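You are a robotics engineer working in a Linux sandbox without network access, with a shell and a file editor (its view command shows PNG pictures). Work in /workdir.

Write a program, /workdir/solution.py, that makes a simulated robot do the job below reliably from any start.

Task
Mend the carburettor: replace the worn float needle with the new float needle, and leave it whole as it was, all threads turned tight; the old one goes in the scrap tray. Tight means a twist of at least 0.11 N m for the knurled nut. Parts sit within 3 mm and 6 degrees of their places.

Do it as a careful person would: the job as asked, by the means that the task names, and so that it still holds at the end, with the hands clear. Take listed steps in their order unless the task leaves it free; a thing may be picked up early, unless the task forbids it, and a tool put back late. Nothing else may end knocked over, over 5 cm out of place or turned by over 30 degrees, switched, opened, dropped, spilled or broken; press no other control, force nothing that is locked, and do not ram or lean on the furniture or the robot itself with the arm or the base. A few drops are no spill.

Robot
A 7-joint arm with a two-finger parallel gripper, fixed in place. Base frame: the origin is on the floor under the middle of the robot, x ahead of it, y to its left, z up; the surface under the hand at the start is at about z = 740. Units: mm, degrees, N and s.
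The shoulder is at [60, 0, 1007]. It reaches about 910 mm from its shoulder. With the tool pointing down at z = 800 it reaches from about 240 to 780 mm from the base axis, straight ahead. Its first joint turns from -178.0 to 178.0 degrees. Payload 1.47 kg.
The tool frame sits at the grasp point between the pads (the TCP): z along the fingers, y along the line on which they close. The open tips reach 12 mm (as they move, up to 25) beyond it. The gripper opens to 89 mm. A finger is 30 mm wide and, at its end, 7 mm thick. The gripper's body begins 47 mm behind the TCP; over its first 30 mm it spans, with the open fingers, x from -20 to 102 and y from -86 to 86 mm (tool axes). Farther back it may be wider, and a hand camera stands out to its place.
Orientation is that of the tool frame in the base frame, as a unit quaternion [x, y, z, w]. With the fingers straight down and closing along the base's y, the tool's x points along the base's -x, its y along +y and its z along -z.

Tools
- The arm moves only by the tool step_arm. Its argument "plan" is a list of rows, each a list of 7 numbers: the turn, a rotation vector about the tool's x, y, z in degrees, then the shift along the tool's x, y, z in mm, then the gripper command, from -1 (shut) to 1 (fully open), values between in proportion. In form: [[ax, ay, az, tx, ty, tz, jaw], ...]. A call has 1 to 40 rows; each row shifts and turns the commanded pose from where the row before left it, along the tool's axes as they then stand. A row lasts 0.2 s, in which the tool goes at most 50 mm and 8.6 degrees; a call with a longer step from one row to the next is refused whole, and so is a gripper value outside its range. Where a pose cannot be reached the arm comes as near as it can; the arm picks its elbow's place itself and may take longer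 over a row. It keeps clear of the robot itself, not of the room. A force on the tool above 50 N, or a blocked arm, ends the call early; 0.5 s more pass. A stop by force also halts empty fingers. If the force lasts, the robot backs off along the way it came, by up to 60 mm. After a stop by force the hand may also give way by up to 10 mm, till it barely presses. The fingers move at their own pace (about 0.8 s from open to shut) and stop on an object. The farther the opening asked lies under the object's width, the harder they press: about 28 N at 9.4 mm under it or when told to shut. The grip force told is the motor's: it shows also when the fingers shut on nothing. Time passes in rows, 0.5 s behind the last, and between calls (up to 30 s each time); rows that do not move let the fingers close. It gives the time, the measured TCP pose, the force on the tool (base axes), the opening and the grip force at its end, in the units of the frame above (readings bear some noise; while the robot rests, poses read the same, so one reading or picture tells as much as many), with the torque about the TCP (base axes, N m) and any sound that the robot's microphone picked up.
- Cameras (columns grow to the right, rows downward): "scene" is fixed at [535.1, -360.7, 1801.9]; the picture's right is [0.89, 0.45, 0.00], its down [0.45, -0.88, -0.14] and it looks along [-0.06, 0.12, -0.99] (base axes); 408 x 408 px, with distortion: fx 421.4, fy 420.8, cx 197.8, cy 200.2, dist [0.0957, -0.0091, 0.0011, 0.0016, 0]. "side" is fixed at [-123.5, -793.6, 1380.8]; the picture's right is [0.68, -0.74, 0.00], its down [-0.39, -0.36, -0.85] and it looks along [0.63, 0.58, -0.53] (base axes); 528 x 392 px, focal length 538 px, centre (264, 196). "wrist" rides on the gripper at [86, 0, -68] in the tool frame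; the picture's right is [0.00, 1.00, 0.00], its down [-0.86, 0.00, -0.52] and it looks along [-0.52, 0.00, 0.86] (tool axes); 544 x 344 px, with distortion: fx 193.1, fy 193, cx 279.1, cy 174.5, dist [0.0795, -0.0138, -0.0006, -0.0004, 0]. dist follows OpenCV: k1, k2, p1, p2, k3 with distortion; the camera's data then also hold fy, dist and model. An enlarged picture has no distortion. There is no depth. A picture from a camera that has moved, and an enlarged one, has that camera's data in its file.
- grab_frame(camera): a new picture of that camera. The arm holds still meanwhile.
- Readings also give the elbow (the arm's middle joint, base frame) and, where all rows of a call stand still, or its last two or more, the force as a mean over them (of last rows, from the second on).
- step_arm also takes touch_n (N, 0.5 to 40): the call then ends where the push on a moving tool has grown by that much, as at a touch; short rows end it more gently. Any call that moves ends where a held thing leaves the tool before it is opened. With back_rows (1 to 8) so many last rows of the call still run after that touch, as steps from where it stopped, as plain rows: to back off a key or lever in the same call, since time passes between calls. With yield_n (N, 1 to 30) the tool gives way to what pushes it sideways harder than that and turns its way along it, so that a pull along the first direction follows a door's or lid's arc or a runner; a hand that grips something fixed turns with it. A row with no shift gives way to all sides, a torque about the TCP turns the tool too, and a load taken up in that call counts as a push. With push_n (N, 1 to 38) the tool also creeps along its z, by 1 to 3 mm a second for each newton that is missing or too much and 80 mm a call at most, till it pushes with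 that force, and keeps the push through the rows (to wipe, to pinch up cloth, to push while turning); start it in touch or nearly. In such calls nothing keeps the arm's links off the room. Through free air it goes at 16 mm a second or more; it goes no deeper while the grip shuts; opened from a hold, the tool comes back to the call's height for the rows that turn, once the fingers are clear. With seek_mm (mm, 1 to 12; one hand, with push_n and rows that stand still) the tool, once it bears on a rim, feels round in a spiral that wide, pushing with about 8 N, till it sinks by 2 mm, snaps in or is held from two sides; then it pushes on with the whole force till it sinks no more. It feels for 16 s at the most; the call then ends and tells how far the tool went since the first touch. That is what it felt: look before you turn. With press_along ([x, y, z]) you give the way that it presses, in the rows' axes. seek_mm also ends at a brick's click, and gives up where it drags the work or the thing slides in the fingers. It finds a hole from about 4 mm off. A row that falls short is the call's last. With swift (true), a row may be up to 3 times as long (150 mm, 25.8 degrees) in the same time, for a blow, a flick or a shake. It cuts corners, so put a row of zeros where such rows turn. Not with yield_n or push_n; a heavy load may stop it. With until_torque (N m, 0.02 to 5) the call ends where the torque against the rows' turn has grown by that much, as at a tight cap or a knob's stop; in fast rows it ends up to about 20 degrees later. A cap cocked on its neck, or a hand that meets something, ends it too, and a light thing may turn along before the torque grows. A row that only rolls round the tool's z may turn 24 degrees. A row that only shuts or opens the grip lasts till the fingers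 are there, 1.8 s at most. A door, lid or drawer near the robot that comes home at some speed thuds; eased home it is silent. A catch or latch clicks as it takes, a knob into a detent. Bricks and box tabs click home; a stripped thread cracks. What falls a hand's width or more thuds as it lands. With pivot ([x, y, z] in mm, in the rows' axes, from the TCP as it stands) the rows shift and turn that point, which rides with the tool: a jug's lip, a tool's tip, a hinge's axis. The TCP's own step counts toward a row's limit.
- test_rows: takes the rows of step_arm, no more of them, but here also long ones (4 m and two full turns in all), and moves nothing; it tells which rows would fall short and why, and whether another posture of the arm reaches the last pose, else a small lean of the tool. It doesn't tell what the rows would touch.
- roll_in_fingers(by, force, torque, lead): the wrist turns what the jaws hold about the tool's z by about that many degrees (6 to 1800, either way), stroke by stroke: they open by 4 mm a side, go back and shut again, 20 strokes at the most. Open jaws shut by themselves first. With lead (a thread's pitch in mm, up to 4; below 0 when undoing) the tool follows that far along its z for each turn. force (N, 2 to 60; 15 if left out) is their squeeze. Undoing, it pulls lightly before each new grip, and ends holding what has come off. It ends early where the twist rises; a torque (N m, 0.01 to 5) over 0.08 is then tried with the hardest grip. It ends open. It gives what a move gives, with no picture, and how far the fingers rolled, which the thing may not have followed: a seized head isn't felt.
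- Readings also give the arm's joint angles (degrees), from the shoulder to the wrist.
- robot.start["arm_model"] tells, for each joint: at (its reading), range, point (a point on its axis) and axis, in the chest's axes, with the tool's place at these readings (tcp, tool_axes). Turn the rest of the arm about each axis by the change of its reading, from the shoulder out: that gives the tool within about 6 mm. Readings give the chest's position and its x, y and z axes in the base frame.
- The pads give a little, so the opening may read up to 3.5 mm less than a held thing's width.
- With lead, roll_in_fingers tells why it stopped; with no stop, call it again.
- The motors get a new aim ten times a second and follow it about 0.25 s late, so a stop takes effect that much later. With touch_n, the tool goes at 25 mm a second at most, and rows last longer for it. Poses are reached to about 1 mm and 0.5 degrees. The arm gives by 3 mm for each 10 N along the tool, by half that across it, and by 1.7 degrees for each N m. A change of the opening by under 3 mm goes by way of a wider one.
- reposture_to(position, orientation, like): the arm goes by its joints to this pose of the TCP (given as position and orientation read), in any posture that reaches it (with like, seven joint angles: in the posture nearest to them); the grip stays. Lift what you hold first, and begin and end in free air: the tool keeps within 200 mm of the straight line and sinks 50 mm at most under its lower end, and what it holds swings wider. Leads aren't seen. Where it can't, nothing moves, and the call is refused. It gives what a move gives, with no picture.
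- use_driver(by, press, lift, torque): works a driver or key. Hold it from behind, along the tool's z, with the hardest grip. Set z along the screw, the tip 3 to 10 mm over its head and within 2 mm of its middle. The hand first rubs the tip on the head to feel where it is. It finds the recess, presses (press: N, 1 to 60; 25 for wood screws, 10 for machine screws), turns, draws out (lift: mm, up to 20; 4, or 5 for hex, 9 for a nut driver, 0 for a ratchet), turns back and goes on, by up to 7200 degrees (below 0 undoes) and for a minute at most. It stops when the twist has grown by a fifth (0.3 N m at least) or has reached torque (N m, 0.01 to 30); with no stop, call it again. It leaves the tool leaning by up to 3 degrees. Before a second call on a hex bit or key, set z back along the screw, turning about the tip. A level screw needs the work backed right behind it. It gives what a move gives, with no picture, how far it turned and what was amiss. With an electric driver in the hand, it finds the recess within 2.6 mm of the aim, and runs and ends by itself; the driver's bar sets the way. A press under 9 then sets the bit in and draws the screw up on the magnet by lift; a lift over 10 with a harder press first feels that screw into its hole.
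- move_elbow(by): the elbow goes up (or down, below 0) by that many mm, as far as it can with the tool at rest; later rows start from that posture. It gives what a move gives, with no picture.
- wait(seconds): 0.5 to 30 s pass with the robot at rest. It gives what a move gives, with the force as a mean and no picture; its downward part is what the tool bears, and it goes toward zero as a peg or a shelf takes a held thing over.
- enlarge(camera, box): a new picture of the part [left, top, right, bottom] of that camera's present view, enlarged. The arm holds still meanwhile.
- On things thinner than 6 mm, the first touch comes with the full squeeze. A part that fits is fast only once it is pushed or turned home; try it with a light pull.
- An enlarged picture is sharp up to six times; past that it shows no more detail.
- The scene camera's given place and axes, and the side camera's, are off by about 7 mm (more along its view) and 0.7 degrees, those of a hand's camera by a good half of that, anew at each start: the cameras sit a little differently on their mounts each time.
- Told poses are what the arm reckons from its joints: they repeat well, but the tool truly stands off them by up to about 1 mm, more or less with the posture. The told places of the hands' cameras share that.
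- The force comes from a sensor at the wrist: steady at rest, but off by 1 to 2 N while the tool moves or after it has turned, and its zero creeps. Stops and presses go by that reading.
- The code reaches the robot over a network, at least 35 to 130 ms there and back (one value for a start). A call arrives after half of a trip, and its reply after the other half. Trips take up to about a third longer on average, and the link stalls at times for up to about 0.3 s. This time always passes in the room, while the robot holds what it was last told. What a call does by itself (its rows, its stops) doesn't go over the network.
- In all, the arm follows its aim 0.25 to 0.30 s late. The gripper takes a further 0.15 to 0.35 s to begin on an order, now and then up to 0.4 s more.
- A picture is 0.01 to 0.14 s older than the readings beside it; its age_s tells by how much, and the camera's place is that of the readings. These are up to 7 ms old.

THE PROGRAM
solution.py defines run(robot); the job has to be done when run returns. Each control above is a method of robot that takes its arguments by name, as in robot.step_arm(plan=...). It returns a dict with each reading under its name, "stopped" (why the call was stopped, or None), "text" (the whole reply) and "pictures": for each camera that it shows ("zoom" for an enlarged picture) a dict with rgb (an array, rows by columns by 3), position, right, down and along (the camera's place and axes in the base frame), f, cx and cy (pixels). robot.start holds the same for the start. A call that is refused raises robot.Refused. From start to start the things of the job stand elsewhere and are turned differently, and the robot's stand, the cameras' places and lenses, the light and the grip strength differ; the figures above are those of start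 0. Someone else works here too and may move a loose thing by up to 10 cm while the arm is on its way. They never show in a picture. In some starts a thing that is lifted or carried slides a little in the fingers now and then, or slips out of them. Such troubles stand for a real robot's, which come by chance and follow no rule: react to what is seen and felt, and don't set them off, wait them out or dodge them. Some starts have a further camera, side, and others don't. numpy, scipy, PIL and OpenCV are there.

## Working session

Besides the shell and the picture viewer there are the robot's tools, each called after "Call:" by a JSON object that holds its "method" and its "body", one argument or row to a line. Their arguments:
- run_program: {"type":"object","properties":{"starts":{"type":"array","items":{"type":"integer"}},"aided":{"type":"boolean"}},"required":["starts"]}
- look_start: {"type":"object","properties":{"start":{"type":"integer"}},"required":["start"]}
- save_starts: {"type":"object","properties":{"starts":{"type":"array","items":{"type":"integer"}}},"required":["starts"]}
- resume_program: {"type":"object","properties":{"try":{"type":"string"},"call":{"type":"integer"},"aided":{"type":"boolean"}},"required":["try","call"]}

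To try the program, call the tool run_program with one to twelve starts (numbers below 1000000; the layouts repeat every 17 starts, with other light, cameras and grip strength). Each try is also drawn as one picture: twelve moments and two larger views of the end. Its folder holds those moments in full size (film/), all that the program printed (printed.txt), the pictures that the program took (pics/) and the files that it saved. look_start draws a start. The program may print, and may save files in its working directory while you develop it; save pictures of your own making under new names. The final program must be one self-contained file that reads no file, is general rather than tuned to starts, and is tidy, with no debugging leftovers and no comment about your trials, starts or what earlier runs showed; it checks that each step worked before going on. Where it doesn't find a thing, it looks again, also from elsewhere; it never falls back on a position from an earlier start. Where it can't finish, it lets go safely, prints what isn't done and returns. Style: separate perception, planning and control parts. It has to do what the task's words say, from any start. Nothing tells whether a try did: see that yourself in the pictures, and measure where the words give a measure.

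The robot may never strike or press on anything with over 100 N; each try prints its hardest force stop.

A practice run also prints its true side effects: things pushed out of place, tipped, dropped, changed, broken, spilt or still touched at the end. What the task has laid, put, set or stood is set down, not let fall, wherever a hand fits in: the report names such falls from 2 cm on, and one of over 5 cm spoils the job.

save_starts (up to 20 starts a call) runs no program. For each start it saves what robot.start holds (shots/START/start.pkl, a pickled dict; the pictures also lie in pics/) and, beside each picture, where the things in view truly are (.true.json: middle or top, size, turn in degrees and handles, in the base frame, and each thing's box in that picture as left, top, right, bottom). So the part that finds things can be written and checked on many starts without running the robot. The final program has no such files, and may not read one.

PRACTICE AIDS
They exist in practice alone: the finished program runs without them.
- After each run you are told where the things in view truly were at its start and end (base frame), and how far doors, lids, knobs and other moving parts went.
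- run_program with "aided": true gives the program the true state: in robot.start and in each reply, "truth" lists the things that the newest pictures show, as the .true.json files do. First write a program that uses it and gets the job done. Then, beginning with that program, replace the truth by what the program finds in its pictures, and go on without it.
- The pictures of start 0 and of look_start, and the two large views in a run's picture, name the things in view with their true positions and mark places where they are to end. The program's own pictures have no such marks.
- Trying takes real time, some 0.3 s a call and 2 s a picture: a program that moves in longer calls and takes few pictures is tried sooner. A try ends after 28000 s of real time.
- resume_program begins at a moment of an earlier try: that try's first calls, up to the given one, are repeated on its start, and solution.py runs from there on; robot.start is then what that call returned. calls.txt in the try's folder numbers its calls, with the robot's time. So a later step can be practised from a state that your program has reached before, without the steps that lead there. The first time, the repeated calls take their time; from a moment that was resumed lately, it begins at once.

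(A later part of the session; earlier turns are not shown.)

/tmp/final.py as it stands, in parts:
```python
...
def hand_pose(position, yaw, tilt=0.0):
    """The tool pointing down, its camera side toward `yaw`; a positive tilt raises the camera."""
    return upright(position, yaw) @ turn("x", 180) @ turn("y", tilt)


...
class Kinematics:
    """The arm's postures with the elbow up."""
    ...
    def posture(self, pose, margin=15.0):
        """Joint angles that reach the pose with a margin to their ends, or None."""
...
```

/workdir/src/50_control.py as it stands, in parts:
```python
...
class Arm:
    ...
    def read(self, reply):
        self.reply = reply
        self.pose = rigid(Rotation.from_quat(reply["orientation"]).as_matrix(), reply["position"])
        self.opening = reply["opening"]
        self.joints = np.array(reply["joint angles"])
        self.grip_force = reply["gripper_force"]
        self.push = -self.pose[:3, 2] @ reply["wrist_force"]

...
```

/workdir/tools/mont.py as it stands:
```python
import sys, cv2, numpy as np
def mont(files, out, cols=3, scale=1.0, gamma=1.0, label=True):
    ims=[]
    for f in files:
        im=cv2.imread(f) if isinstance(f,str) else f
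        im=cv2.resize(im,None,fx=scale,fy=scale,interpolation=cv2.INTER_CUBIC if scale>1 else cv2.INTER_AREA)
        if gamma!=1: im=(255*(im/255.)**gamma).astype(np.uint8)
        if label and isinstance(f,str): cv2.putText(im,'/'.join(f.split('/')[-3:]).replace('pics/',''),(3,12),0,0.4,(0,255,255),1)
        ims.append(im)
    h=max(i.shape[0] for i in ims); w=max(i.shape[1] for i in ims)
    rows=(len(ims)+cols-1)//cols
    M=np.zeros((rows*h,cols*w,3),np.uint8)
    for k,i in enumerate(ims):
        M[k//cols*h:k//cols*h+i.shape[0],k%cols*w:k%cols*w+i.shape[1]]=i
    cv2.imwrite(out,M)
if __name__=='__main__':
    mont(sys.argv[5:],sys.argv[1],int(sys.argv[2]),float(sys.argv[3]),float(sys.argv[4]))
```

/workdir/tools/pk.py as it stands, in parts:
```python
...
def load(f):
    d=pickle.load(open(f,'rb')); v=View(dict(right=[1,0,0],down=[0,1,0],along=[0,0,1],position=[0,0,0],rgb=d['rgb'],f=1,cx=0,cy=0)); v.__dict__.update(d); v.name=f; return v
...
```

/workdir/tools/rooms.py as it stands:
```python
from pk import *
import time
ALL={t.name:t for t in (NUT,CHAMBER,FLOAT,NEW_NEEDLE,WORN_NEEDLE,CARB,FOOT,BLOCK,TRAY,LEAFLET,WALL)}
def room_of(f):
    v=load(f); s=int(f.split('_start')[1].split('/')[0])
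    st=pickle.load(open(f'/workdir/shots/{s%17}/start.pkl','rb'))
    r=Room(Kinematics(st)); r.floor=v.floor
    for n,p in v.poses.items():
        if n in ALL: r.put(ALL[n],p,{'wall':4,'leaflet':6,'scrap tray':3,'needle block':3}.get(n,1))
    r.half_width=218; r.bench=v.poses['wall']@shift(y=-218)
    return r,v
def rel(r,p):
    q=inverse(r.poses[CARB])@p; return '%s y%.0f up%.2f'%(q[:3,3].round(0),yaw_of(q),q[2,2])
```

View /workdir/runs/046_start246/film.png

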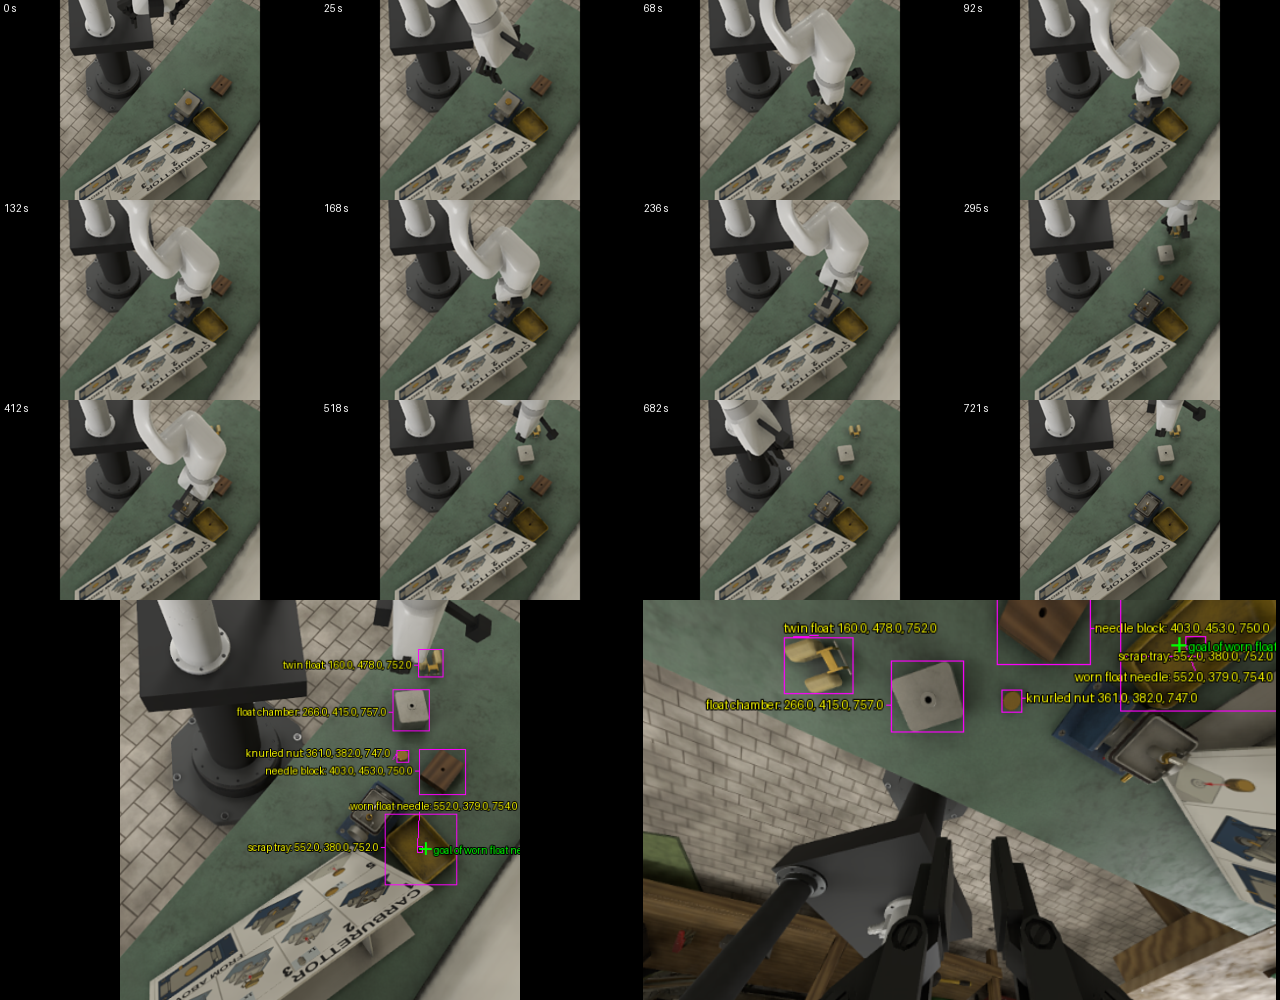

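```bash
cd /workdir && sed -n '343,372p' runs/046_start246/log.txt | cut -c1-250; ls runs/046_start246 | sed -n '50,80p' | tr '\n' ' '; python3 tools/pk.py v/a.png 2 1.2 runs/046_start246/d050* runs/046_start246/d051* runs/046_start246/d073* runs/046_start246/d074*; sed -n '340,350p' runs/046_start246/calls.txt | cut -c1-400
```

```text
339 t633 step_arm follow<try_travel<g<look n7 {} p[464.1 395.9 846.3] a[-104.1    0.2] F[-0.6 -0.2 -0.3] T[0.05, -0.09, 0.0] op20.0 g0 j[ -8.2 145.6] 
   # aim error [-0.2 -0.3 -0. ] [ 0.   0.2 -0. ]
341 t637 step_arm follow<try_travel<g<look n16 {} p[429.3 373.2 847.1] a[-14.    0.1] F[-0.8 -0.1 -0.4] T[0.04, -0.14, 0.0] op20.0 g0 j[ 6.2 61.2] 
   # aim error [-0.3  0.1  0.8] [ 0.1  0.1 -0.1]
   # recognise new needle 0.28 [-28.9  46.    0.2] y45 up1.00  true tilt None next 0.22/1 d128
343 t642 step_arm follow<try_travel<g<look n16 {} p[637.8 382.4 960.3] a[-43.9  20. ] F[-0.6  0.  -0.7] T[0.01, -0.12, 0.03] op20.0 g0 j[-4.8 85.9] 
   # aim error [-0.1 -0.  -0.3] [-0.1  0.  -0.1]
   # try_travel NO WAY
   # recognise new needle 0.00   true tilt None next - d130
345 t644 step_arm follow<try_travel<g<overlook n21 {} p[ 637.7  381.7 1018.9] a[-43.9  20.1] F[-0.6  0.  -0.3] T[0.01, -0.1, 0.02] op20.0 g0 j[-6.8 80.9] 
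   # aim error [129.7   9.5 -54.2] [-38.4  -8.6  80.4]
   # note_loose_furniture scrap tray [ -9.6 104.7   0.2] y76
348 t647 step_arm set_opening<spot<g<guesses n1 {} p[ 644.2  381.1 1027.5] a[-39.6  21.3] F[-2.1 -2.8  2.7] T[0.33, -0.12, 0.14] op75.1 g0 j[-5.6 81.5] stopped in row 1: the force on the tool passed its limit at 96 N (the readings are from after the 
   # step_arm STOPPED: stopped in row 1: the force on the tool passed its limit at 96 N (the readings are from after the stop); the commanded pose is now the measured one
353 t650 step_arm set_opening<spot<g<guesses n1 {} p[ 643.6  381.9 1024.8] a[-39.7  21. ] F[-0.5 -0.1 -0.5] T[0.02, -0.1, 0.02] op20.0 g0 j[-5.5 81.5] 
   # spot new needle 0.50 [49.9 35.   0.2] y45 up1.00 | 0.44 [-58.3  37.5   0.2] y45 up1.00 | 0.13 [-130.5   82.     0.2] y45 up1.00
358 t658 step_arm follow<try_travel<g<look n15 {} p[529.4 314.5 884.4] a[-35.5  16.3] F[-0.5 -0.1 -0.5] T[0.03, -0.09, 0.02] op20.0 g0 j[-4.1 87.6] 
   # aim error [19.9 -1.3 -5.9] [ 5.8  1.1 -2.7]
360 t666 step_arm follow<try_travel<g<look n37 {} p[520.9 246.1 890.1] a[54.6 14.9] F[-0.6 -0.1 -0.5] T[0.05, -0.1, -0.02] op20.0 g0 j[ -9.5 -39.6] 
   # aim error [ 0.2 -0.5 -0.2] [ 0.3 -0.1  0. ]
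   # recognise new needle 0.00   true tilt None next - d141
362 t671 step_arm follow<try_travel<g<look n16 {} p[456.7 339.8 846.3] a[54.5  0. ] F[-0.4 -0.1 -0.5] T[0.02, -0.07, -0.02] op20.0 g0 j[ -8.4 -16.7] 
   # aim error [ 0.1  0.1 -0. ] [0.3 0.  0.1]
364 t676 step_arm follow<try_travel<g<look n22 {} p[447.3 380.1 846.2] a[-35.5  -0.3] F[-0.5 -0.2 -0.6] T[0.05, -0.08, -0.01] op20.0 g0 j[-20.3  72.7] 
   # aim error [-0.3 -0.3 -0.1] [ 0.  -0.3  0. ]
   # recognise new needle 0.00   true tilt None next - d143
366 t682 step_arm follow<try_travel<g<overlook n25 {} p[ 409.5  131.9 1072.9] a[44.9 30.8] F[-0.2 -0.1 -0.6] T[0.05, -0.06, -0.01] op20.0 g0 j[-37.2  -2.5] 
367 t684 move_elbow raise_elbow<try_travel<g<overlook n0 {'by': 200} p[ 409.3  132.  1073.3] a[45.  30.7] F[-0.2 -0.2 -0.5] T[0.07, -0.06, -0.01] op20.0 g0 j[-16.9 -26.3] 
   # aim error [-0.1  0.4  0.2] [ 0.  -0.3  0.1]
   # note_loose_furniture scrap tray [-12.7 102.4   0.2] y77 needle block [-170.2   49.2    0.2] y-180
d048_inspect_newneedle.pkl d049_inspect_newneedle.pkl d050_inspect_newneedle.pkl d051_inspect_newneedle.pkl d052_note_loose_furniture.pkl d053_sharpen_scraptray.pkl d054_sharpen_needleblock.pkl d055_spot_newneedle.pkl d056_spot_newneedle.pkl d057_spot_newneedle.pkl d058_spot_newneedle.pkl d059_spot_newneedle.pkl d060_spot_newneedle.pkl d061_spot_newneedle.pkl d062_spot_newneedle.pkl d063_inspect_newneedle.pkl d064_inspect_newneedle.pkl d065_inspect_newneedle.pkl d066_inspect_newneedle.pkl d067_inspect_newneedle.pkl d068_inspect_newneedle.pkl d069_inspect_newneedle.pkl d070_inspect_newneedle.pkl d071_inspect_newneedle.pkl d072_inspect_newneedle.pkl d073_inspect_newneedle.pkl d074_inspect_newneedle.pkl d075_inspect_newneedle.pkl d076_inspect_newneedle.pkl d077_inspect_newneedle.pkl d078_inspect_newneedle.pkl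 340 633.2 s enlarge
341 637.0 s step_arm
342 637.1 s enlarge
343 641.7 s step_arm
344 641.8 s enlarge
345 643.7 s step_arm
346 643.8 s grab_frame
347 644.6 s enlarge
348 647.4 s step_arm
349 647.9 s enlarge
350 648.0 s enlarge
```

View /workdir/v/a.png

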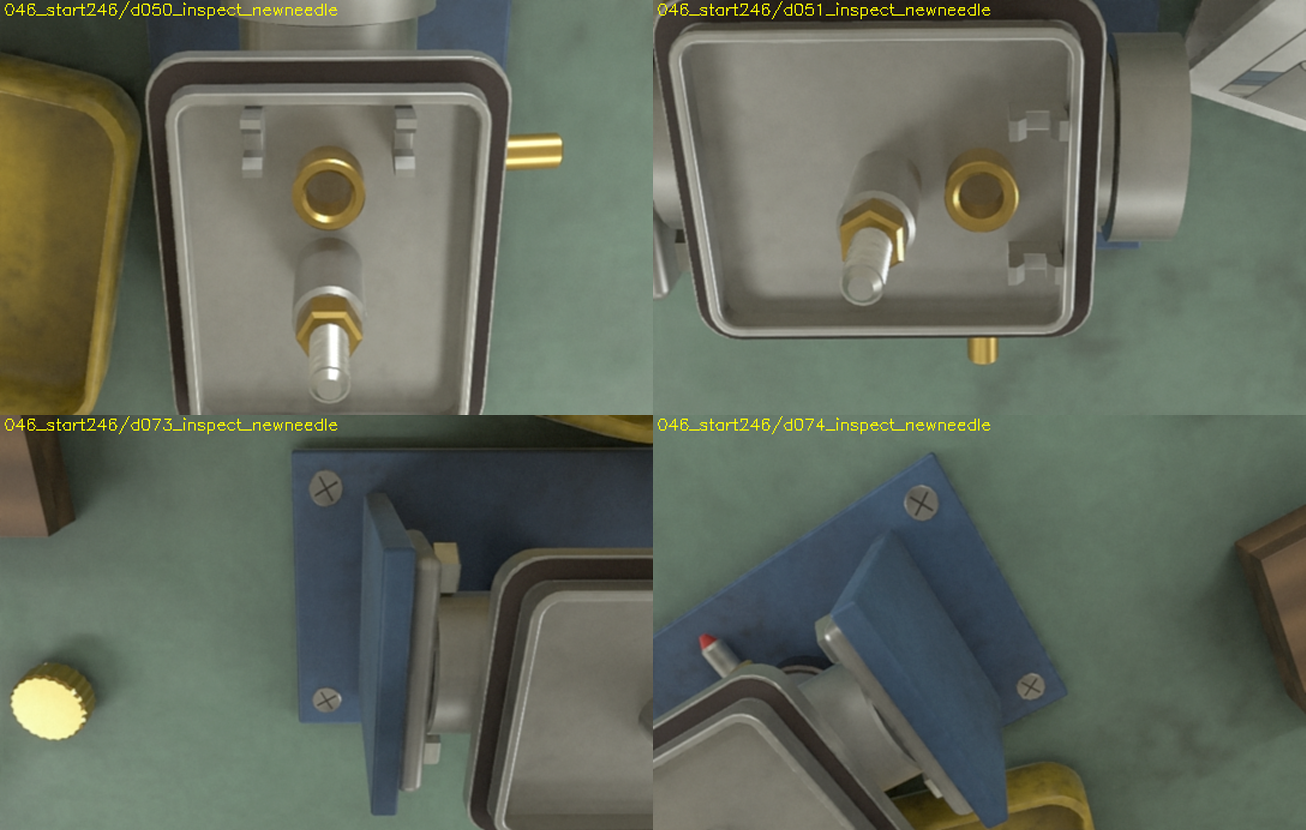

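```bash
cd /workdir && python3 - <<'E'
import glob,re,numpy as np
n=0
for f in sorted(glob.glob('runs/0[34]*_start*/log.txt')):
    L=open(f).read().split('\n'); n+=1
    for i,l in enumerate(L):
        if 'aim error' in l:
            v=[float(x) for x in re.findall(r'-?\d+\.?\d*',l)]
            if np.linalg.norm(v[:3])>3 or np.linalg.norm(v[3:])>2: print(f[5:18],l.strip(),L[i-1][:130])
print(n)
E
cat tools/slips.py | head -40; cat tools/drop.py; cat tools/perch.py
```

```text
031_start133/ # aim error [-0.4  0.1 -6.4] [0.6 0.1 0.2] 306 t531 step_arm follow<_follow<go<try_travel n33 {} p[ 369.6  270.  1053.8] a[45.2 31.1] F[-0.5  0.8  0.1] T[-0.1, -0.05, -0.07]
031_start135/ # aim error [  31.    25.4 -112.6] [-13.8 -28.7  49.9] 174 t338 step_arm follow<_follow<go<try_travel n22 {} p[649.5 368.2 955.4] a[-6.2  0.1] F[-0.1  0.2 -0.3] T[-0.04, -0.01, 0.0] op1
031_start135/ # aim error [-1.5 -1.5 -2.5] [ 0.1 -0.3  0. ] 372 t724 step_arm follow<_follow<go<try_travel n7 {} p[371.9 298.6 833.6] a[43.2 -0.3] F[0.1 0.  0.1] T[-0.01, 0.01, -0.01] op10.0
031_start136/ # aim error [-1.7  0.5  2.5] [ 0.2 -0.2 -0. ] 213 t398 step_arm follow<_follow<go<try_travel n38 {} p[ 437.3 -517.   849.5] a[89.1 -0.2] F[-0.8  0.  -0.2] T[0.0, -0.12, 0.0] op
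031_start136/ # aim error [-0.7  3.4  0.6] [ 0.2  0.  -0.6] 247 t469 move_elbow raise_elbow<try_travel<g<look n0 {'by': 200} p[375.1  27.7 848. ] a[91.  0.] F[ 0.2 -0.2  0.3] T[0.03, 0.04, 0
031_start137/ # aim error [  5.9 -22.8  -0. ] [-0.2  0.3  0.2] 103 t205 step_arm follow<_follow<go<try_travel n21 {} p[429.6 359.6 945.3] a[-74.6   0.3] F[ 1.6 -0.4  3.4] T[0.05, 0.24, -0.02] o
031_start137/ # aim error [-1.8 -2.4 -3.8] [ 0.3  0.  -0.1] 360 t707 step_arm follow<_follow<go<try_travel n8 {} p[348.1 392.7 833. ] a[132.7   0. ] F[ 0.1 -0.1  0. ] T[0.01, 0.02, 0.0] op10
032_start139/ # aim error [0.1 3.4 4.3] [-0.1  0.8  0.3] 307 t600 step_arm follow<_follow<go<try_travel n5 {} p[356.6 253.1 803.2] a[-60.2  70.8] F[-2.3 -0.6 12.7] T[-0.33, -0.02, -0.07] 
032_start139/ # aim error [-0.3  4.5 -0. ] [ 0.4 -0.2  0.1] 312 t606 step_arm follow<_follow<go<try_travel n5 {} p[356.2 254.2 798.9] a[-59.7  69.8] F[ 0.2 -0.1 -1.1] T[-0.01, 0.01, -0.01] o
032_start139/ # aim error [0.2 3.8 0.1] [0.3 0.6 0.1] 317 t614 step_arm follow<_follow<go<try_travel n20 {} p[353.7 255.7 793.4] a[-90.2 -19.4] F[-1.5  1.   1.7] T[-0.31, -0.21, -0.07]
032_start141/ # aim error [ 1.6  3.1 -0.3] [-0.1 -0.1 -0.4] 295 t582 step_arm follow<_follow<go<try_travel n9 {} p[ 458.6 -138.2  844.6] a[59.7 -0.1] F[-0.1 -0.1 -0.1] T[0.02, -0.01, 0.0] op
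032_start143/ # aim error [0.8 1.5 2.8] [ 0.1  0.6 -0. ] 653 t1295 step_arm follow<_follow<go<try_travel n10 {} p[271.1 367.6 844.5] a[30.   0.6] F[0.1 0.  0. ] T[-0.01, 0.01, 0.0] op19.9
032_start146/ # aim error [-4.9 -0.6 -0.1] [ 0.   0.  -0.5] 495 t980 step_arm follow<_follow<go<try_travel n9 {} p[122.  489.7 836.8] a[4.8 0. ] F[0.1 0.  0. ] T[0.02, 0.02, -0.02] op32.8 g0
032_start149/ # aim error [ -7.9  -5.  110.5] [-0.1 -1.   0. ] 240 t447 step_arm follow<_follow<go<try_travel n40 {} p[ 602.7  382.4 1066.4] a[-45.2  19. ] F[0.  0.  0.1] T[0.0, 0.0, 0.0] op8.0
032_start149/ # aim error [ -7.4  -4.  111.7] [ 0.  -0.5 -0.1] 242 t448 step_arm follow<_follow<go<try_travel n10 {} p[ 603.2  383.5 1067.6] a[-45.1  19.5] F[-0.1 -0.5  0.5] T[0.07, 0.01, 0.01]
033_start152/ # aim error [  36.2   25.8 -114.7] [-13.9 -28.6  50.3] 173 t330 step_arm follow<go<try_travel<g n23 {} p[650.  368.3 955.3] a[-6.7  0.2] F[ 0.4 -0.2 -0.2] T[0.02, 0.07, 0.01] op20.2 g0 
033_start158/ # aim error [1.5 4.1 0.4] [-0.2  0.3 -0.5] 193 t385 step_arm follow<go<try_travel<g n10 {} p[ 484.7 -104.7  835.8] a[59.3  0.3] F[-0.3  0.1  0. ] T[-0.01, -0.03, -0.01] op20
036_start169/ # aim error [  34.3   27.4 -124.8] [-13.8 -28.9  49.8] 173 t341 step_arm follow<go<try_travel<g n22 {} p[650.5 369.2 950.4] a[-6.2  0. ] F[ 0.   0.  -0.1] T[0.01, 0.0, 0.0] op20.0 g0 j[
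036_start170/ # aim error [-2.7 -0.1 -3.4] [ 0.7 -0.3 -0.1] 264 t497 step_arm follow<go<try_travel<g n8 {} p[486.5  84.2 835.4] a[92.3 -0.3] F[ 0.1 -0.1  0.2] T[0.02, 0.01, -0.01] op10.5 g0 
037_start181/ # aim error [1.5 3.1 0.2] [0.2 0.3 0.2] 22 t33 step_arm follow<go<try_travel<g n22 {} p[427.9 -21.7 771.2] a[0.  0.3] F[-0.3  0.  -1.1] T[-0.02, -0.04, -0.01] op19.5 g0 j
037_start183/ # aim error [-3.3 -7.1 55.7] [ 0.1 -0.2  0. ] 255 t493 move_elbow raise_elbow<try_travel<g<travel n0 {'by': 200} p[277.5 683.1 858.6] a[-149.7   -0.2] F[-1.7 -2.9 -0.1] T[0.45,
038_start186/ # aim error [  36.2   26.9 -110. ] [-13.8 -28.9  49.6] 180 t329 step_arm follow<go<try_travel<g n22 {} p[646.6 369.7 957.3] a[-5.8  0. ] F[-0.1 -0.1 -0.1] T[0.02, -0.01, -0.01] op20.1 g
038_start202/ # aim error [-0.5  3.2 -0.2] [ 0.1 -0.1 -0.2] 252 t458 step_arm follow<go<try_travel<g n9 {} p[404.   -9.1 848. ] a[72.8 -0.1] F[ 0.1 -0.1  0.3] T[0.0, 0.01, 0.01] op46.0 g0 j[
039_start200/ # aim error [-4.8  2.4 -0.2] [-0.1  0.2 -0.2] 216 t414 step_arm follow<go<try_travel<g n9 {} p[266.7 440.  850.7] a[178.3   0.2] F[ 0.2 -0.1 -0.1] T[0.01, 0.03, 0.0] op45.6 g0 
039_start200/ # aim error [-3.5  1.1  0.1] [-0.1 -0.3 -0.4] 232 t446 step_arm follow<go<try_travel<g n9 {} p[387.1 360.3 851. ] a[-34.8  -0.3] F[-0.3 -0.2  0.3] T[0.02, -0.04, 0.0] op45.6 g0
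039_start200/ # aim error [-2.2  5.9  5. ] [-0.5  0.7 -0.6] 390 t741 step_arm follow<go<try_travel<g n22 {} p[450.6 338.1 895.9] a[136.1   0.7] F[-4.3  9.3  5.5] T[0.08, 0.31, 0.01] op58.0 g
039_start200/ # aim error [ 4.  -6.  -2.4] [-0.1 -0.7  0.3] 438 t785 step_arm follow<go<try_travel<g n19 {} p[233.1 436.7 800.6] a[89.7 -0.7] F[ 0.7  1.3 -2. ] T[-0.21, 0.1, -0.01] op58.0 g2
040_start214/ # aim error [ 0.4  1.5 17.8] [-0.6  1.1  0.3] 267 t523 step_arm follow<go<try_travel<g n9 {} p[162.3 502.6 870.4] a[-0.8  1.1] F[ -4.1 -10.6  31.4] T[-1.04, -0.37, -0.26] op49.
040_start214/ # aim error [ 1.3  1.2 17.6] [-0.2  0.9  0.5] 272 t530 step_arm follow<go<try_travel<g n8 {} p[169.8 488.7 870.2] a[36.   0.9] F[ -6.5 -16.1  37.1] T[-0.58, -0.55, -0.42] op49.
040_start214/ # aim error [ 0.6  2.8 20.1] [-0.2  1.   0.3] 277 t535 step_arm follow<go<try_travel<g n8 {} p[172.  487.7 872.7] a[45.5  1. ] F[ -5.5 -18.5  41. ] T[-0.36, -0.56, -0.42] op50.
040_start214/ # aim error [ 4.4  5.2 20.4] [ 0.4  1.7 -0.3] 282 t542 step_arm follow<go<try_travel<g n8 {} p[178.4 488.5 873. ] a[53.4  1.7] F[ 1.  -9.2 36.2] T[-0.08, -0.31, -0.14] op51.6 g
040_start214/ # aim error [-4.7  2.6  6.4] [-0.4  1.  -0.3] 287 t549 step_arm follow<go<try_travel<g n8 {} p[186.5 483.5 859. ] a[96.  1.] F[-6.2 -3.2 14.4] T[0.24, -0.02, 0.14] op53.1 g11 j
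040_start214/ # aim error [ 4.2 -1.2 -5.6] [-0.7 -0.   0.2] 289 t554 step_arm follow<go<try_travel<g n19 {} p[166.5 497.3 847. ] a[ 5.8 -0. ] F[-0.8  0.3  4.7] T[-0.07, -0.12, 0.02] op50.8 g
040_start214/ # aim error [-0.7 -0.8 -6.6] [ 0.1 -0.8  0.3] 294 t564 step_arm follow<go<try_travel<g n23 {} p[ 188.1  447.9 1068. ] a[89.3 30.2] F[ 0.1 -0.7 -0.4] T[0.06, 0.03, 0.01] op46.4 
040_start214/ # aim error [-1.4  1.8  5.8] [ 0.3  0.2 -0. ] 312 t586 step_arm follow<go<try_travel<g n13 {} p[141.1 550.  858.4] a[-0.2  0.2] F[-2.  -0.3  8.4] T[-0.11, -0.09, -0.03] op20.3 
040_start214/ # aim error [2.4 3.  6.1] [ 0.3  0.3 -0.2] 314 t590 step_arm follow<go<try_travel<g n18 {} p[159.5 532.2 858.7] a[60.   0.3] F[ 0.   2.8 14.2] T[-0.07, 0.13, -0.02] op22.0 g
040_start214/ # aim error [ -1.   -4.1 -10.9] [-0.6 -0.8  0. ] 316 t594 step_arm follow<go<try_travel<g n10 {} p[176.  478.7 914.4] a[60.  -0.8] F[-0.1 -0.4  0.4] T[0.04, 0.0, 0.0] op20.0 g0 j[
040_start214/ # aim error [0.2 0.9 4.8] [-0.2  0.   0.1] 396 t716 step_arm follow<go<try_travel<g n10 {} p[159.9 521.1 874.9] a[59.2  0. ] F[ 1.4 -0.7 10.3] T[-0.16, -0.08, 0.02] op20.9 g
040_start214/ # aim error [-1.7 -1.7 -7.5] [-0.1 -0.4 -0.1] 398 t720 step_arm follow<go<try_travel<g n15 {} p[274.4 566.  908.1] a[29.3 14.6] F[-0.5 -0.1 -0.1] T[0.0, -0.08, -0.01] op20.0 g0
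040_start216/ # aim error [-0.3 -2.3  4.2] [-0.5 -0.1 -0.1] 110 t202 step_arm follow<go<try_travel<g n8 {} p[ 202.3 -538.3  836.6] a[ 1.4 -0.1] F[-0.3  0.1  0.2] T[-0.01, -0.04, -0.01] op9.5
040_start220/ # aim error [  34.2   25.1 -101.8] [-13.9 -28.6  50.1] 179 t342 step_arm follow<go<try_travel<g n23 {} p[650.1 368.7 956.1] a[-6.3  0.2] F[ 0.   0.  -0.1] T[0.01, 0.02, 0.0] op20.0 g0 j
040_start221/ # aim error [-2.4  3.8 -1.4] [ 0.  -0.2 -0. ] 277 t508 step_arm follow<go<try_travel<g n7 {} p[504.4  86.7 831.1] a[102.5  -0.2] F[ 0.   0.1 -0.4] T[-0.01, 0.0, 0.0] op10.5 g0 
041_start12/l # aim error [ 2.1 -1.4  7. ] [-0.5  0.3 -0.1] 165 t283 step_arm follow<try_travel<g<travel n14 {} p[ 157.6 -489.4  908.7] a[44.8  0.3] F[ 2.8  4.4 10.8] T[0.21, -0.09, -0.01] o
041_start12/l # aim error [ 0.1 -5.   0.9] [-0.4 -0.1 -0.3] 213 t324 step_arm follow<try_travel<g<travel n15 {} p[ 211.  -328.9  796.3] a[30.3 -0.1] F[-1.5 -1.2  4.4] T[0.13, -0.02, 0.03] op
041_start5/lo # aim error [ 0.6 -3.2  0.8] [-0.1  0.2  0.6] 208 t349 step_arm follow<try_travel<g<look n8 {} p[405.6  52.7 850.7] a[-111.2    0.2] F[ 0.2  0.  -0.2] T[0.02, 0.04, -0.01] op46
041_start6/lo # aim error [-2.9  0.4 -1.8] [-0.2 -0.1  0. ] 192 t343 step_arm follow<try_travel<g<look n7 {} p[289.8 360.6 853.6] a[ 8.  -0.1] F[0.  0.1 0.1] T[-0.01, 0.0, 0.0] op46.4 g0 j[ 
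041_start6/lo # aim error [-14.3   3.  201. ] [-0.   1.6 -3.1] 381 t644 step_arm follow<try_travel<g<look n23 {} p[ 705.2   89.5 1073.9] a[-11.6   1.6] F[ 0.4 -0.2 -0.8] T[0.04, 0.05, -0.01] op
041_start9/lo # aim error [0.6 3.1 0.1] [0.2 0.5 0.2] 736 t1315 step_arm follow<try_travel<g<look n9 {} p[ 407.9 -262.7  917.1] a[90.   0.5] F[ 0.2 -0.1 -0.3] T[0.01, 0.05, 0.0] op56.7
046_start246/ # aim error [129.7   9.5 -54.2] [-38.4  -8.6  80.4] 345 t644 step_arm follow<try_travel<g<overlook n21 {} p[ 637.7  381.7 1018.9] a[-43.9  20.1] F[-0.6  0.  -0.3] T[0.01, -0.1, 0.02]
046_start246/ # aim error [19.9 -1.3 -5.9] [ 5.8  1.1 -2.7] 358 t658 step_arm follow<try_travel<g<look n15 {} p[529.4 314.5 884.4] a[-35.5  16.3] F[-0.5 -0.1 -0.5] T[0.03, -0.09, 0.02] op20.
046_start254/ # aim error [  36.6   27.1 -112.2] [-14.1 -28.7  50.6] 180 t350 step_arm follow<try_travel<g<overlook n23 {} p[648.5 371.5 953.5] a[-6.9  0.1] F[0.  0.3 0.4] T[-0.04, 0.0, 0.0] op20.0 g
046_start256/ # aim error [  6.8 -25.8   0.1] [0.2 0.  0. ] 67 t130 step_arm follow<try_travel<g<look n21 {} p[431.5 351.6 948. ] a[-75.   0.] F[-0.4  0.1 -0.1] T[-0.03, -0.06, -0.05] op18.9
046_start256/ # aim error [-2.6  1.3 -1.4] [ 0.1 -0.1 -0.1] 283 t565 step_arm follow<try_travel<g<look n23 {} p[352.8 352.8 848.9] a[29.1 -0.1] F[-0.1 -0.1  0. ] T[0.0, -0.01, -0.02] op46.1 
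138
import sys; sys.path.insert(0,'/workdir/tools')
from rooms import *
import re
for run in sorted(glob.glob('/workdir/runs/0[123]*_start*')):
    try: L=open(run+'/log.txt').read().split('\n')
    except OSError: continue
    if len(sys.argv)>1 and not any(a in run for a in sys.argv[1:]): continue
    C=None
    for i,l in enumerate(L):
        if 'left the tool' in l and not l.startswith('   #'):
            if C is None:
                C=load(sorted(glob.glob(run+'/d*.pkl'))[-1]).poses['carburettor']
            P=lambda l:carry(inverse(C),np.array(re.search(r' p\[(.*?)\]',l).group(1).split(),float))
            prev=[k for k in L[:i] if not k.startswith('   #')][-1]
            what=[k for k in L[:i] if re.search(r'# (take|undo)',k)][-1]
            name=re.search(r'take (.*?) yaw',what).group(1) if 'take' in what else 'nut*'
            nxt=[k for k in L[i:] if re.search(r'# (recognise|confirm) '+name.strip('*')+r' 0\.[4-9]',k)]
            res=re.search(r'\[.*?\] y\S+ up\S+',nxt[0]).group(0) if nxt else 'LOST'
            print(run[14:],name,'from',P(prev).round(0),'at',P(l).round(0),re.search(r'row \d+',l).group(0),re.search(r' n\d+',l).group(0),'->',res)

# ---- dev experiment: the fingers open now and then during a carry, to practise the recovery
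import random as _rnd
_R=[None]; _DROPS={}
_ODDS={'nut':0.4,'new needle':0.45,'worn needle':0.15,'chamber':0.45,'float':0.4}; _MOST={'nut':3,'new needle':2,'worn needle':1,'chamber':1,'float':1}
_fw=Arm.follow
def _follow(s,poses,stride=40.0,swing=8.0,**stops):
    h=JOB[0].handler
    if _R[0] is None: _R[0]=_rnd.Random(int(1e4*s.robot.start['chest axes'][0][1]+s.robot.start['pictures']['wrist']['rgb'].sum()))
    if not h.thing or _sys._getframe(2).f_code.co_name!='try_travel' or _DROPS.get(h.thing.name,0)>=_MOST[h.thing.name] or _R[0].random()>_ODDS[h.thing.name] or len(poses)<6 or abs(hand_angles(poses[-1])[1])>30:
        return _fw(s,poses,stride,swing,**stops)
    _DROPS[h.thing.name]=_DROPS.get(h.thing.name,0)+1
    k=_R[0].randrange(0,min(len(poses),36)-3); path=[s.aim,*poses[:k+4]]; wide=2*(h.grip.width+5)/FULL_OPENING-1
    rows=[[*Rotation.from_matrix(st[:3,:3]).as_rotvec(degrees=True).tolist(),*st[:3,3].tolist(),s.jaw if i<k else wide] for i,st in enumerate(inverse(a)@b for a,b in zip(path,path[1:]))]
    s.read(s.robot.step_arm(plan=rows)); s.aim=s.pose; s.jaw=wide
    say('DROP %s from %s near %s'%(h.thing.name,rel(path[0])[:-12],rel(path[k+2])[:-12]))
    s.set_opening(max(h.grip.width-12,0))
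    return 'dropped on purpose'
Arm.follow=_follow

# ---- dev experiment: let go of chamber and float over the carburettor, to practise the recovery
import random as _rnd
def _drop(job,thing,R):
    h,arm=job.handler,job.arm
    job.scout.locate(thing)
    th,move=job.plan(thing)
    h.reach_for(thing,move.source,move.grip); h.squeeze(thing,move.grip)
    z=R.choice([R.uniform(10,30),R.uniform(25,60),60]); h.lift(thing,move.grip,z)
    d=(22 if z==60 else 1.5 if z<45 else 4)*np.array([R.uniform(-1,1),R.uniform(-1,1),0])
    arm.go(shift(*d)@arm.aim@turn('z',R.uniform(-3,3)))
    say('DROP %s z %.0f d %s'%(thing.name,z,d))
    arm.set_opening(move.grip.width+5); arm.go(shift(z=15)@arm.aim); arm.set_opening(move.grip.width-12)
    h.recover()
def _steps(job):
    R=_rnd.Random(int(job.arm.robot.start['pictures']['wrist']['rgb'].sum()))
    def cycle(thing):
        _drop(job,thing,R); job.take_off(thing); job.fit(thing); say('CYCLE OK',thing.name)
    return [('survey',job.scout.survey),('needle',lambda:job.scout.locate(NEW_NEEDLE)),('nut',lambda:job.take_off(NUT))]+[('c',lambda:cycle(CHAMBER))]*4+[('off',lambda:job.take_off(CHAMBER))]+[('f',lambda:cycle(FLOAT))]*4
Job.steps=_steps
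```

```bash
cd /workdir && cat > /tmp/tk.py <<'E'
import pickle,sys,types,numpy as np
exec(open('/tmp/final.py').read())
np.set_printoptions(precision=0,suppress=True,linewidth=200)
def K(s): return Kinematics(pickle.load(open(f'shots/{s%17}/start.pkl','rb')))
for s,p,a,zs in [(254,(648.5,371.5),(-6.9,0),(900,930,953,980,1010,1066)),(246,(637.7,381.7),(-43.9,20),(960,990,1019,1045,1073)),(183,(277.5,683.1),(-149.7,0),(800,830,858,880)),(149,(602.7,382.4),(-45,19),(955,1000,1066)),(256,(431.5,351.6),(-75,0),(948,)),(6,(705,89),(-11.6,1.6),(870,950,1074))]:
    k=K(s)
    for z in zs: print(s,z,k.posture(hand_pose((*p,z),*a),-40.))
E
python3 /tmp/tk.py; grep -n -B3 -A4 "^67 " runs/046_start256/log.txt | cut -c1-220;  grep -n -B4 -A4 "^255 " runs/037_start183/log.txt | cut -c1-220; grep -n -B3 -A3 "^381 " runs/041_start6/log.txt | cut -c1-220; grep -n -B3 -A6 "^180 " runs/046_start254/log.txt | cut -c1-220
```

```text
254 900 [32. 54.  0. 47.  0. 79. 39.]
254 930 [32. 56.  0. 40.  0. 85. 39.]
254 953 [32. 60.  0. 28.  0. 92. 39.]
254 980 None
254 1010 None
254 1066 None
246 960 [ 40.  48.   0.  51. -20.  80.  87.]
246 990 [ 40.  50.   0.  43. -20.  86.  85.]
246 1019 [ 41.  56.   0.  27. -20.  95.  82.]
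246 1045 None
246 1073 None
183 800 [  72.   67.    0.   40.    0.   73. -138.]
183 830 [  72.   66.    0.   37.    0.   77. -138.]
183 858 [  72.   67.    0.   31.    0.   82. -138.]
183 880 None
149 955 [ 42.  40.   0.  65. -20.  75.  92.]
149 1000 [ 42.  40.   0.  57. -19.  83.  89.]
149 1066 [ 42.  48.   0.  33. -19.  98.  85.]
256 948 [ 43.   9.   0. 109.  -0.  62. 118.]
6 870 [ 8. 40.  0. 77. -1. 62. 20.]
6 950 [ 8. 37.  0. 68. -1. 73. 20.]
6 1074 [  8.  47.   0.  31.  -1. 101.  20.]
62-   # lower new needle [-24.    0.  105.1] y-30 up1.00 yaw -30 tilt 90 short 0.2
63-65 t125 step_arm set_opening<release<put<carry_out n1 {} p[429.7 369.6 864.8] a[-74.9  90. ] F[0.1 0.  0.1] T[0.01, 0.0, -0.03] op18.9 g0 j[-16.9 123.7] 
64-66 t126 step_arm follow<go<release<put n3 {} p[429.4 372.1 864.7] a[-75.   89.7] F[-0.2 -0.5 -0.2] T[-0.01, 0.0, 0.04] op18.9 g0 j[-19.3 119.2] 
65:67 t130 step_arm follow<try_travel<g<look n21 {} p[431.5 351.6 948. ] a[-75.   0.] F[-0.4  0.1 -0.1] T[-0.03, -0.06, -0.05] op18.9 g0 j[ -9.4 117.3] 
66-   # aim error [  6.8 -25.8   0.1] [0.2 0.  0. ]
67-69 t134 step_arm follow<try_travel<g<look n16 {} p[407.1 337.9 947.8] a[15.1  0.1] F[-0.3  0.1 -0.3] T[-0.04, -0.05, -0.06] op18.9 g0 j[-2.9 29.1] 
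68-   # aim error [ 0.1 -0.5 -0.1] [-0.   0.1 -0.1]
69-   # confirm new needle 0.50 [-24.2  -0.2 105.2] y-30 up1.00  d025
282-   # recognise chamber 0.62 [-371.2  147.6   29.3] y-15 up0.00  true tilt None next 0.62/0 d064
283-252 t483 step_arm set_opening<set_opening<reach_for<take n1 {} p[294.3 668.5 858.7] a[120.1   0.2] F[-0.9 -1.3 -1.4] T[0.2, -0.12, 0.0] op82.1 g0 j[ 28.1 -41.5] 
284-253 t490 step_arm follow<go<try_travel<g n37 {} p[278.  683.5 860. ] a[-149.7   -0.3] F[-1.1 -2.8  0.3] T[0.43, -0.18, 0.0] op82.1 g0 j[  35.7 -132.3] 
285-254 t491 move_elbow raise_elbow<try_travel<g<travel n0 {'by': 200} p[277.6 683.2 858.7] a[-149.7   -0.2] F[-1.8 -2.7 -0.3] T[0.42, -0.27, 0.0] op82.1 g0 j[  35.6 -131.4] 
286:255 t493 move_elbow raise_elbow<try_travel<g<travel n0 {'by': 200} p[277.5 683.1 858.6] a[-149.7   -0.2] F[-1.7 -2.9 -0.1] T[0.45, -0.25, 0.01] op82.1 g0 j[  35.2 -131.2] 
287-   # aim error [-3.3 -7.1 55.7] [ 0.1 -0.2  0. ]
288-256 t499 step_arm follow<feel<land<reach_for n29 {'touch_n': 3.0} p[279.8 689.7 771.9] a[-149.6    0.2] F[ 0.1 -0.2  0.1] T[0.03, 0.01, 0.0] op82.1 g0 j[   8.8 -136.1] 
289-257 t501 step_arm set_opening<squeeze<take<g n1 {} p[279.8 689.6 771.6] a[-149.6    0.2] F[ 0.  -0.3 -0.1] T[0.04, 0.0, 0.0] op69.9 g28 j[   8.9 -136.1] 
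290-258 t503 step_arm follow<feel<lift<take n6 {'touch_n': 12.0} p[279.4 688.7 801.5] a[-149.6    0.2] F[ 0.1  0.  -0.9] T[0.01, 0.03, 0.0] op69.9 g28 j[   0.8 -138. ] 
367-371 t637 step_arm set_opening<spot<g<guesses n1 {} p[ 406.7  137.1 1074.6] a[45.3 31.1] F[ 0.6  0.5 -0.5] T[-0.05, 0.05, 0.0] op88.8 g0 j[-10.1 -31.9] 
368-376 t639 step_arm set_opening<spot<g<guesses n1 {} p[ 406.7  137.1 1074.6] a[45.3 31.1] F[ 0.6  0.5 -0.5] T[-0.04, 0.05, 0.0] op19.6 g0 j[-10.1 -31.9] 
369-   # spot chamber 0.43 [344.4   5.7  34.6] y105 up0.00 | 0.33 [150.3  33.8  34.6] y-165 up0.00 | 0.31 [ 45.  -31.4  34.6] y135 up0.00
370:381 t644 step_arm follow<try_travel<g<look n23 {} p[ 705.2   89.5 1073.9] a[-11.6   1.6] F[ 0.4 -0.2 -0.8] T[0.04, 0.05, -0.01] op19.6 g0 j[-4.8 18.8] 
371-   # aim error [-14.3   3.  201. ] [-0.   1.6 -3.1]
372-   # try_travel NO WAY
373-   # recognise chamber 0.00   true tilt 90 next - d156
188-   # lower worn needle [  5.  111.7   4.3] y38 up1.00 yaw 38 tilt 0 short 0.3
189-178 t347 step_arm set_opening<release<put<carry_out n1 {} p[649.5 372.2 781.3] a[-6.8  0.1] F[-0.3 -0.1  0.3] T[0.01, -0.04, 0.0] op20.0 g0 j[-5.4 36.9] 
190-179 t348 step_arm follow<go<release<put n3 {} p[649.  372.  811.1] a[-6.8  0.1] F[-0.3  0.  -0.1] T[0.0, -0.05, 0.0] op20.0 g0 j[-5.5 37.1] 
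191:180 t350 step_arm follow<try_travel<g<overlook n23 {} p[648.5 371.5 953.5] a[-6.9  0.1] F[0.  0.3 0.4] T[-0.04, 0.0, 0.0] op20.0 g0 j[-4.5 38.3] 
192-   # aim error [  36.6   27.1 -112.2] [-14.1 -28.7  50.6]
193-   # note_loose_furniture scrap tray [  8.8 113.5   0.3] y98
194-183 t354 step_arm follow<try_travel<g<look n11 {} p[608.8 377.6 843. ] a[-6.8  0.1] F[0.  0.1 0.3] T[-0.02, -0.01, 0.0] op20.0 g0 j[-3.6 39.9] 
195-   # aim error [-0.5  0.1 -1.3] [ 0.   0.1 -0.1]
196-185 t359 step_arm follow<try_travel<g<look n19 {} p[637.  341.2 843.5] a[83.1 -0.2] F[0.  0.1 0.2] T[0.0, 0.03, 0.03] op20.0 g0 j[ 12.5 -47.4] 
197-   # aim error [ 0.3  0.4 -0.8] [-0.  -0.2  0.1]
```

```bash
cd /workdir && cat > solution.py <<'E'
def run(robot):
    r=robot.step_arm(plan=[[0,0,0,0,0,-40,1]]*12)
    print({k:v for k,v in r.items() if k not in('truth','pictures','text')}); print(r['text'][:900])
    r=robot.step_arm(plan=[[0,0,0,0,0,0,1]])
    print(r['position'],r['stopped'])
    r=robot.step_arm(plan=[[0,0,0,0,0,40,1]]*3)
    print(r['position'],r['stopped'],r['text'][:300])
    r=robot.step_arm(plan=[[0,0,0,0,0,-20,1]]*20,touch_n=5)
    print(r['position'],r['stopped'],r['text'][:500])
    r=robot.step_arm(plan=[[0,0,0,0,0,40,1]]*3)
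    r=robot.step_arm(plan=[[0,0,20,0,0,0,1]]*20)
    print(r['position'],r['joint angles'],r['stopped'],r['text'][:500])
    r=robot.test_rows(plan=[[0,0,0,0,0,-40,1]]*12)
    print({k:v for k,v in r.items() if k not in('truth','pictures')})
E
```

```text
(no output)
```

Call:
{"method": "run_program", "body": {
  "starts": [0],
  "aided": true
}}

```text
start 0: the program ran to its end; ended at 15 s after 7 calls; force stops 0; side effects: none; picture: runs/047_start0/film.png
truly, at the start (base frame, mm): new float needle middle [550.0, 105.0, 750.0], turned -127.0 degrees; float chamber middle [455.0, -135.0, 829.0], turned -90.0 degrees; knurled nut middle [455.0, -135.0, 854.0], turned -90.0 degrees; carb scrap top [550.0, -158.0, 744.0], turned -91.0 degrees; scrap tray middle [550.0, -158.0, 752.0], turned -91.0 degrees; needle block middle [505.0, 35.0, 750.0], turned -90.0 degrees; carburettor leaflet middle [585.0, -465.0, 873.0], turned -93.0 degrees
truly, at the end (base frame, mm): float chamber middle [455.0, -135.0, 829.0], turned -90.0 degrees; knurled nut middle [455.0, -135.0, 854.0], turned -90.0 degrees; carb scrap top [550.0, -158.0, 744.0], turned -91.0 degrees
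0, 1007.1], 'chest axes': [[1.0, 0.0, 0.0], [0.0, 1.0, 0.0], [0.0, 0.0, 1.0]]}
time_s: 2.3
position: [450.1, -114.9, 1318.5]
orientation: [0.0, 1.0, 0.0, 0.0]
wrist_force: [0.2, 0.3, 0.1]
wrist_torque: [-0.04, 0.03, 0.0]
opening: 88.8
gripper_force: 0.1
joint angles: [-24.4, 21.5, 22.2, 22.0, -11.8, 137.3, 167.6]
elbow: [207.1, -45.0, 1261.9]
out of reach, approached as far as the arm can: row 7 (row 7: the arm is stretched; short by 35.0 mm and 0.0 degrees)
joints allow a turn about the tool's z of: [10.0, -350.0]
chest position: [-0.0, 0.0, 1007.1]
chest axes: [[1.0, 0.0, 0.0], [0.0, 1.0, 0.0], [0.0, 0.0, 1.0]]
[449.9, -115.0, 1318.5] None
[450.2, -114.5, 1197.9] None time_s: 4.9
position: [450.2, -114.5, 1197.9]
orientation: [0.0, 1.0, 0.0, -0.001]
wrist_force: [0.2, 0.3, -0.2]
wrist_torque: [-0.04, 0.04, 0.0]
opening: 88.8
gripper_force: 0.1
joint angles: [-38.3, -9.0, 18.9, 87.6, 2.9, 100.9, 161.0]
elbow: [73.0, 10.9, 1303.9]
joints allow a turn about the tool
[449.8, -114.1, 1318.6] None time_s: 10.5
position: [449.8, -114.1, 1318.6]
orientation: [0.0, 1.0, 0.0, 0.0]
wrist_force: [0.4, -0.1, 0.1]
wrist_torque: [0.01, 0.07, 0.0]
opening: 88.8
gripper_force: 0.0
joint angles: [-25.6, 20.2, 22.7, 24.5, -11.1, 136.3, 167.8]
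elbow: [200.9, -44.9, 1264.8]
out of reach, approached as far as the arm can: row 7 (row 7: the arm is stretched; short by 20.0 mm and 0.0 degrees)
joints allow a turn about the tool's z of: [10.0, -350.0]
chest position: [-0.0, 0.0, 1007.1]
chest axes: [[1.0, 0.
[449.2, -113.2, 1198.7] [-161.2, -75.2, 24.9, 78.5, 80.1, 155.6, 175.2] None time_s: 15.3
position: [449.2, -113.2, 1198.7]
orientation: [0.577, 0.817, 0.003, 0.001]
wrist_force: [-0.1, 0.2, -0.3]
wrist_torque: [0.04, -0.01, 0.04]
opening: 88.8
gripper_force: 0.1
joint angles: [-161.2, -75.2, 24.9, 78.5, 80.1, 155.6, 175.2]
elbow: [324.1, 66.9, 1127.9]
out of reach, approached as far as the arm can: row 4 (row 4: the arm would meet the robot's body; short by 0.0 mm and 10.0 degrees)
joints allow a turn about the tool's z of: [0.0, -360.0]
chest position: [-0.0, 0.0, 1007
{'stopped': None, 'text': "would fall short: row 1, 2, 3, 4, 5, 6, 7, 8, 9, 10, 11, 12 (row 1: the arm would meet the robot's body; short by 40.0 mm and 0.0 degrees; no clear posture reaches the last pose from here)", 'would fall short': "row 1, 2, 3, 4, 5, 6, 7, 8, 9, 10, 11, 12 (row 1: the arm would meet the robot's body; short by 40.0 mm and 0.0 degrees; no clear posture reaches the last pose from here)"}
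```

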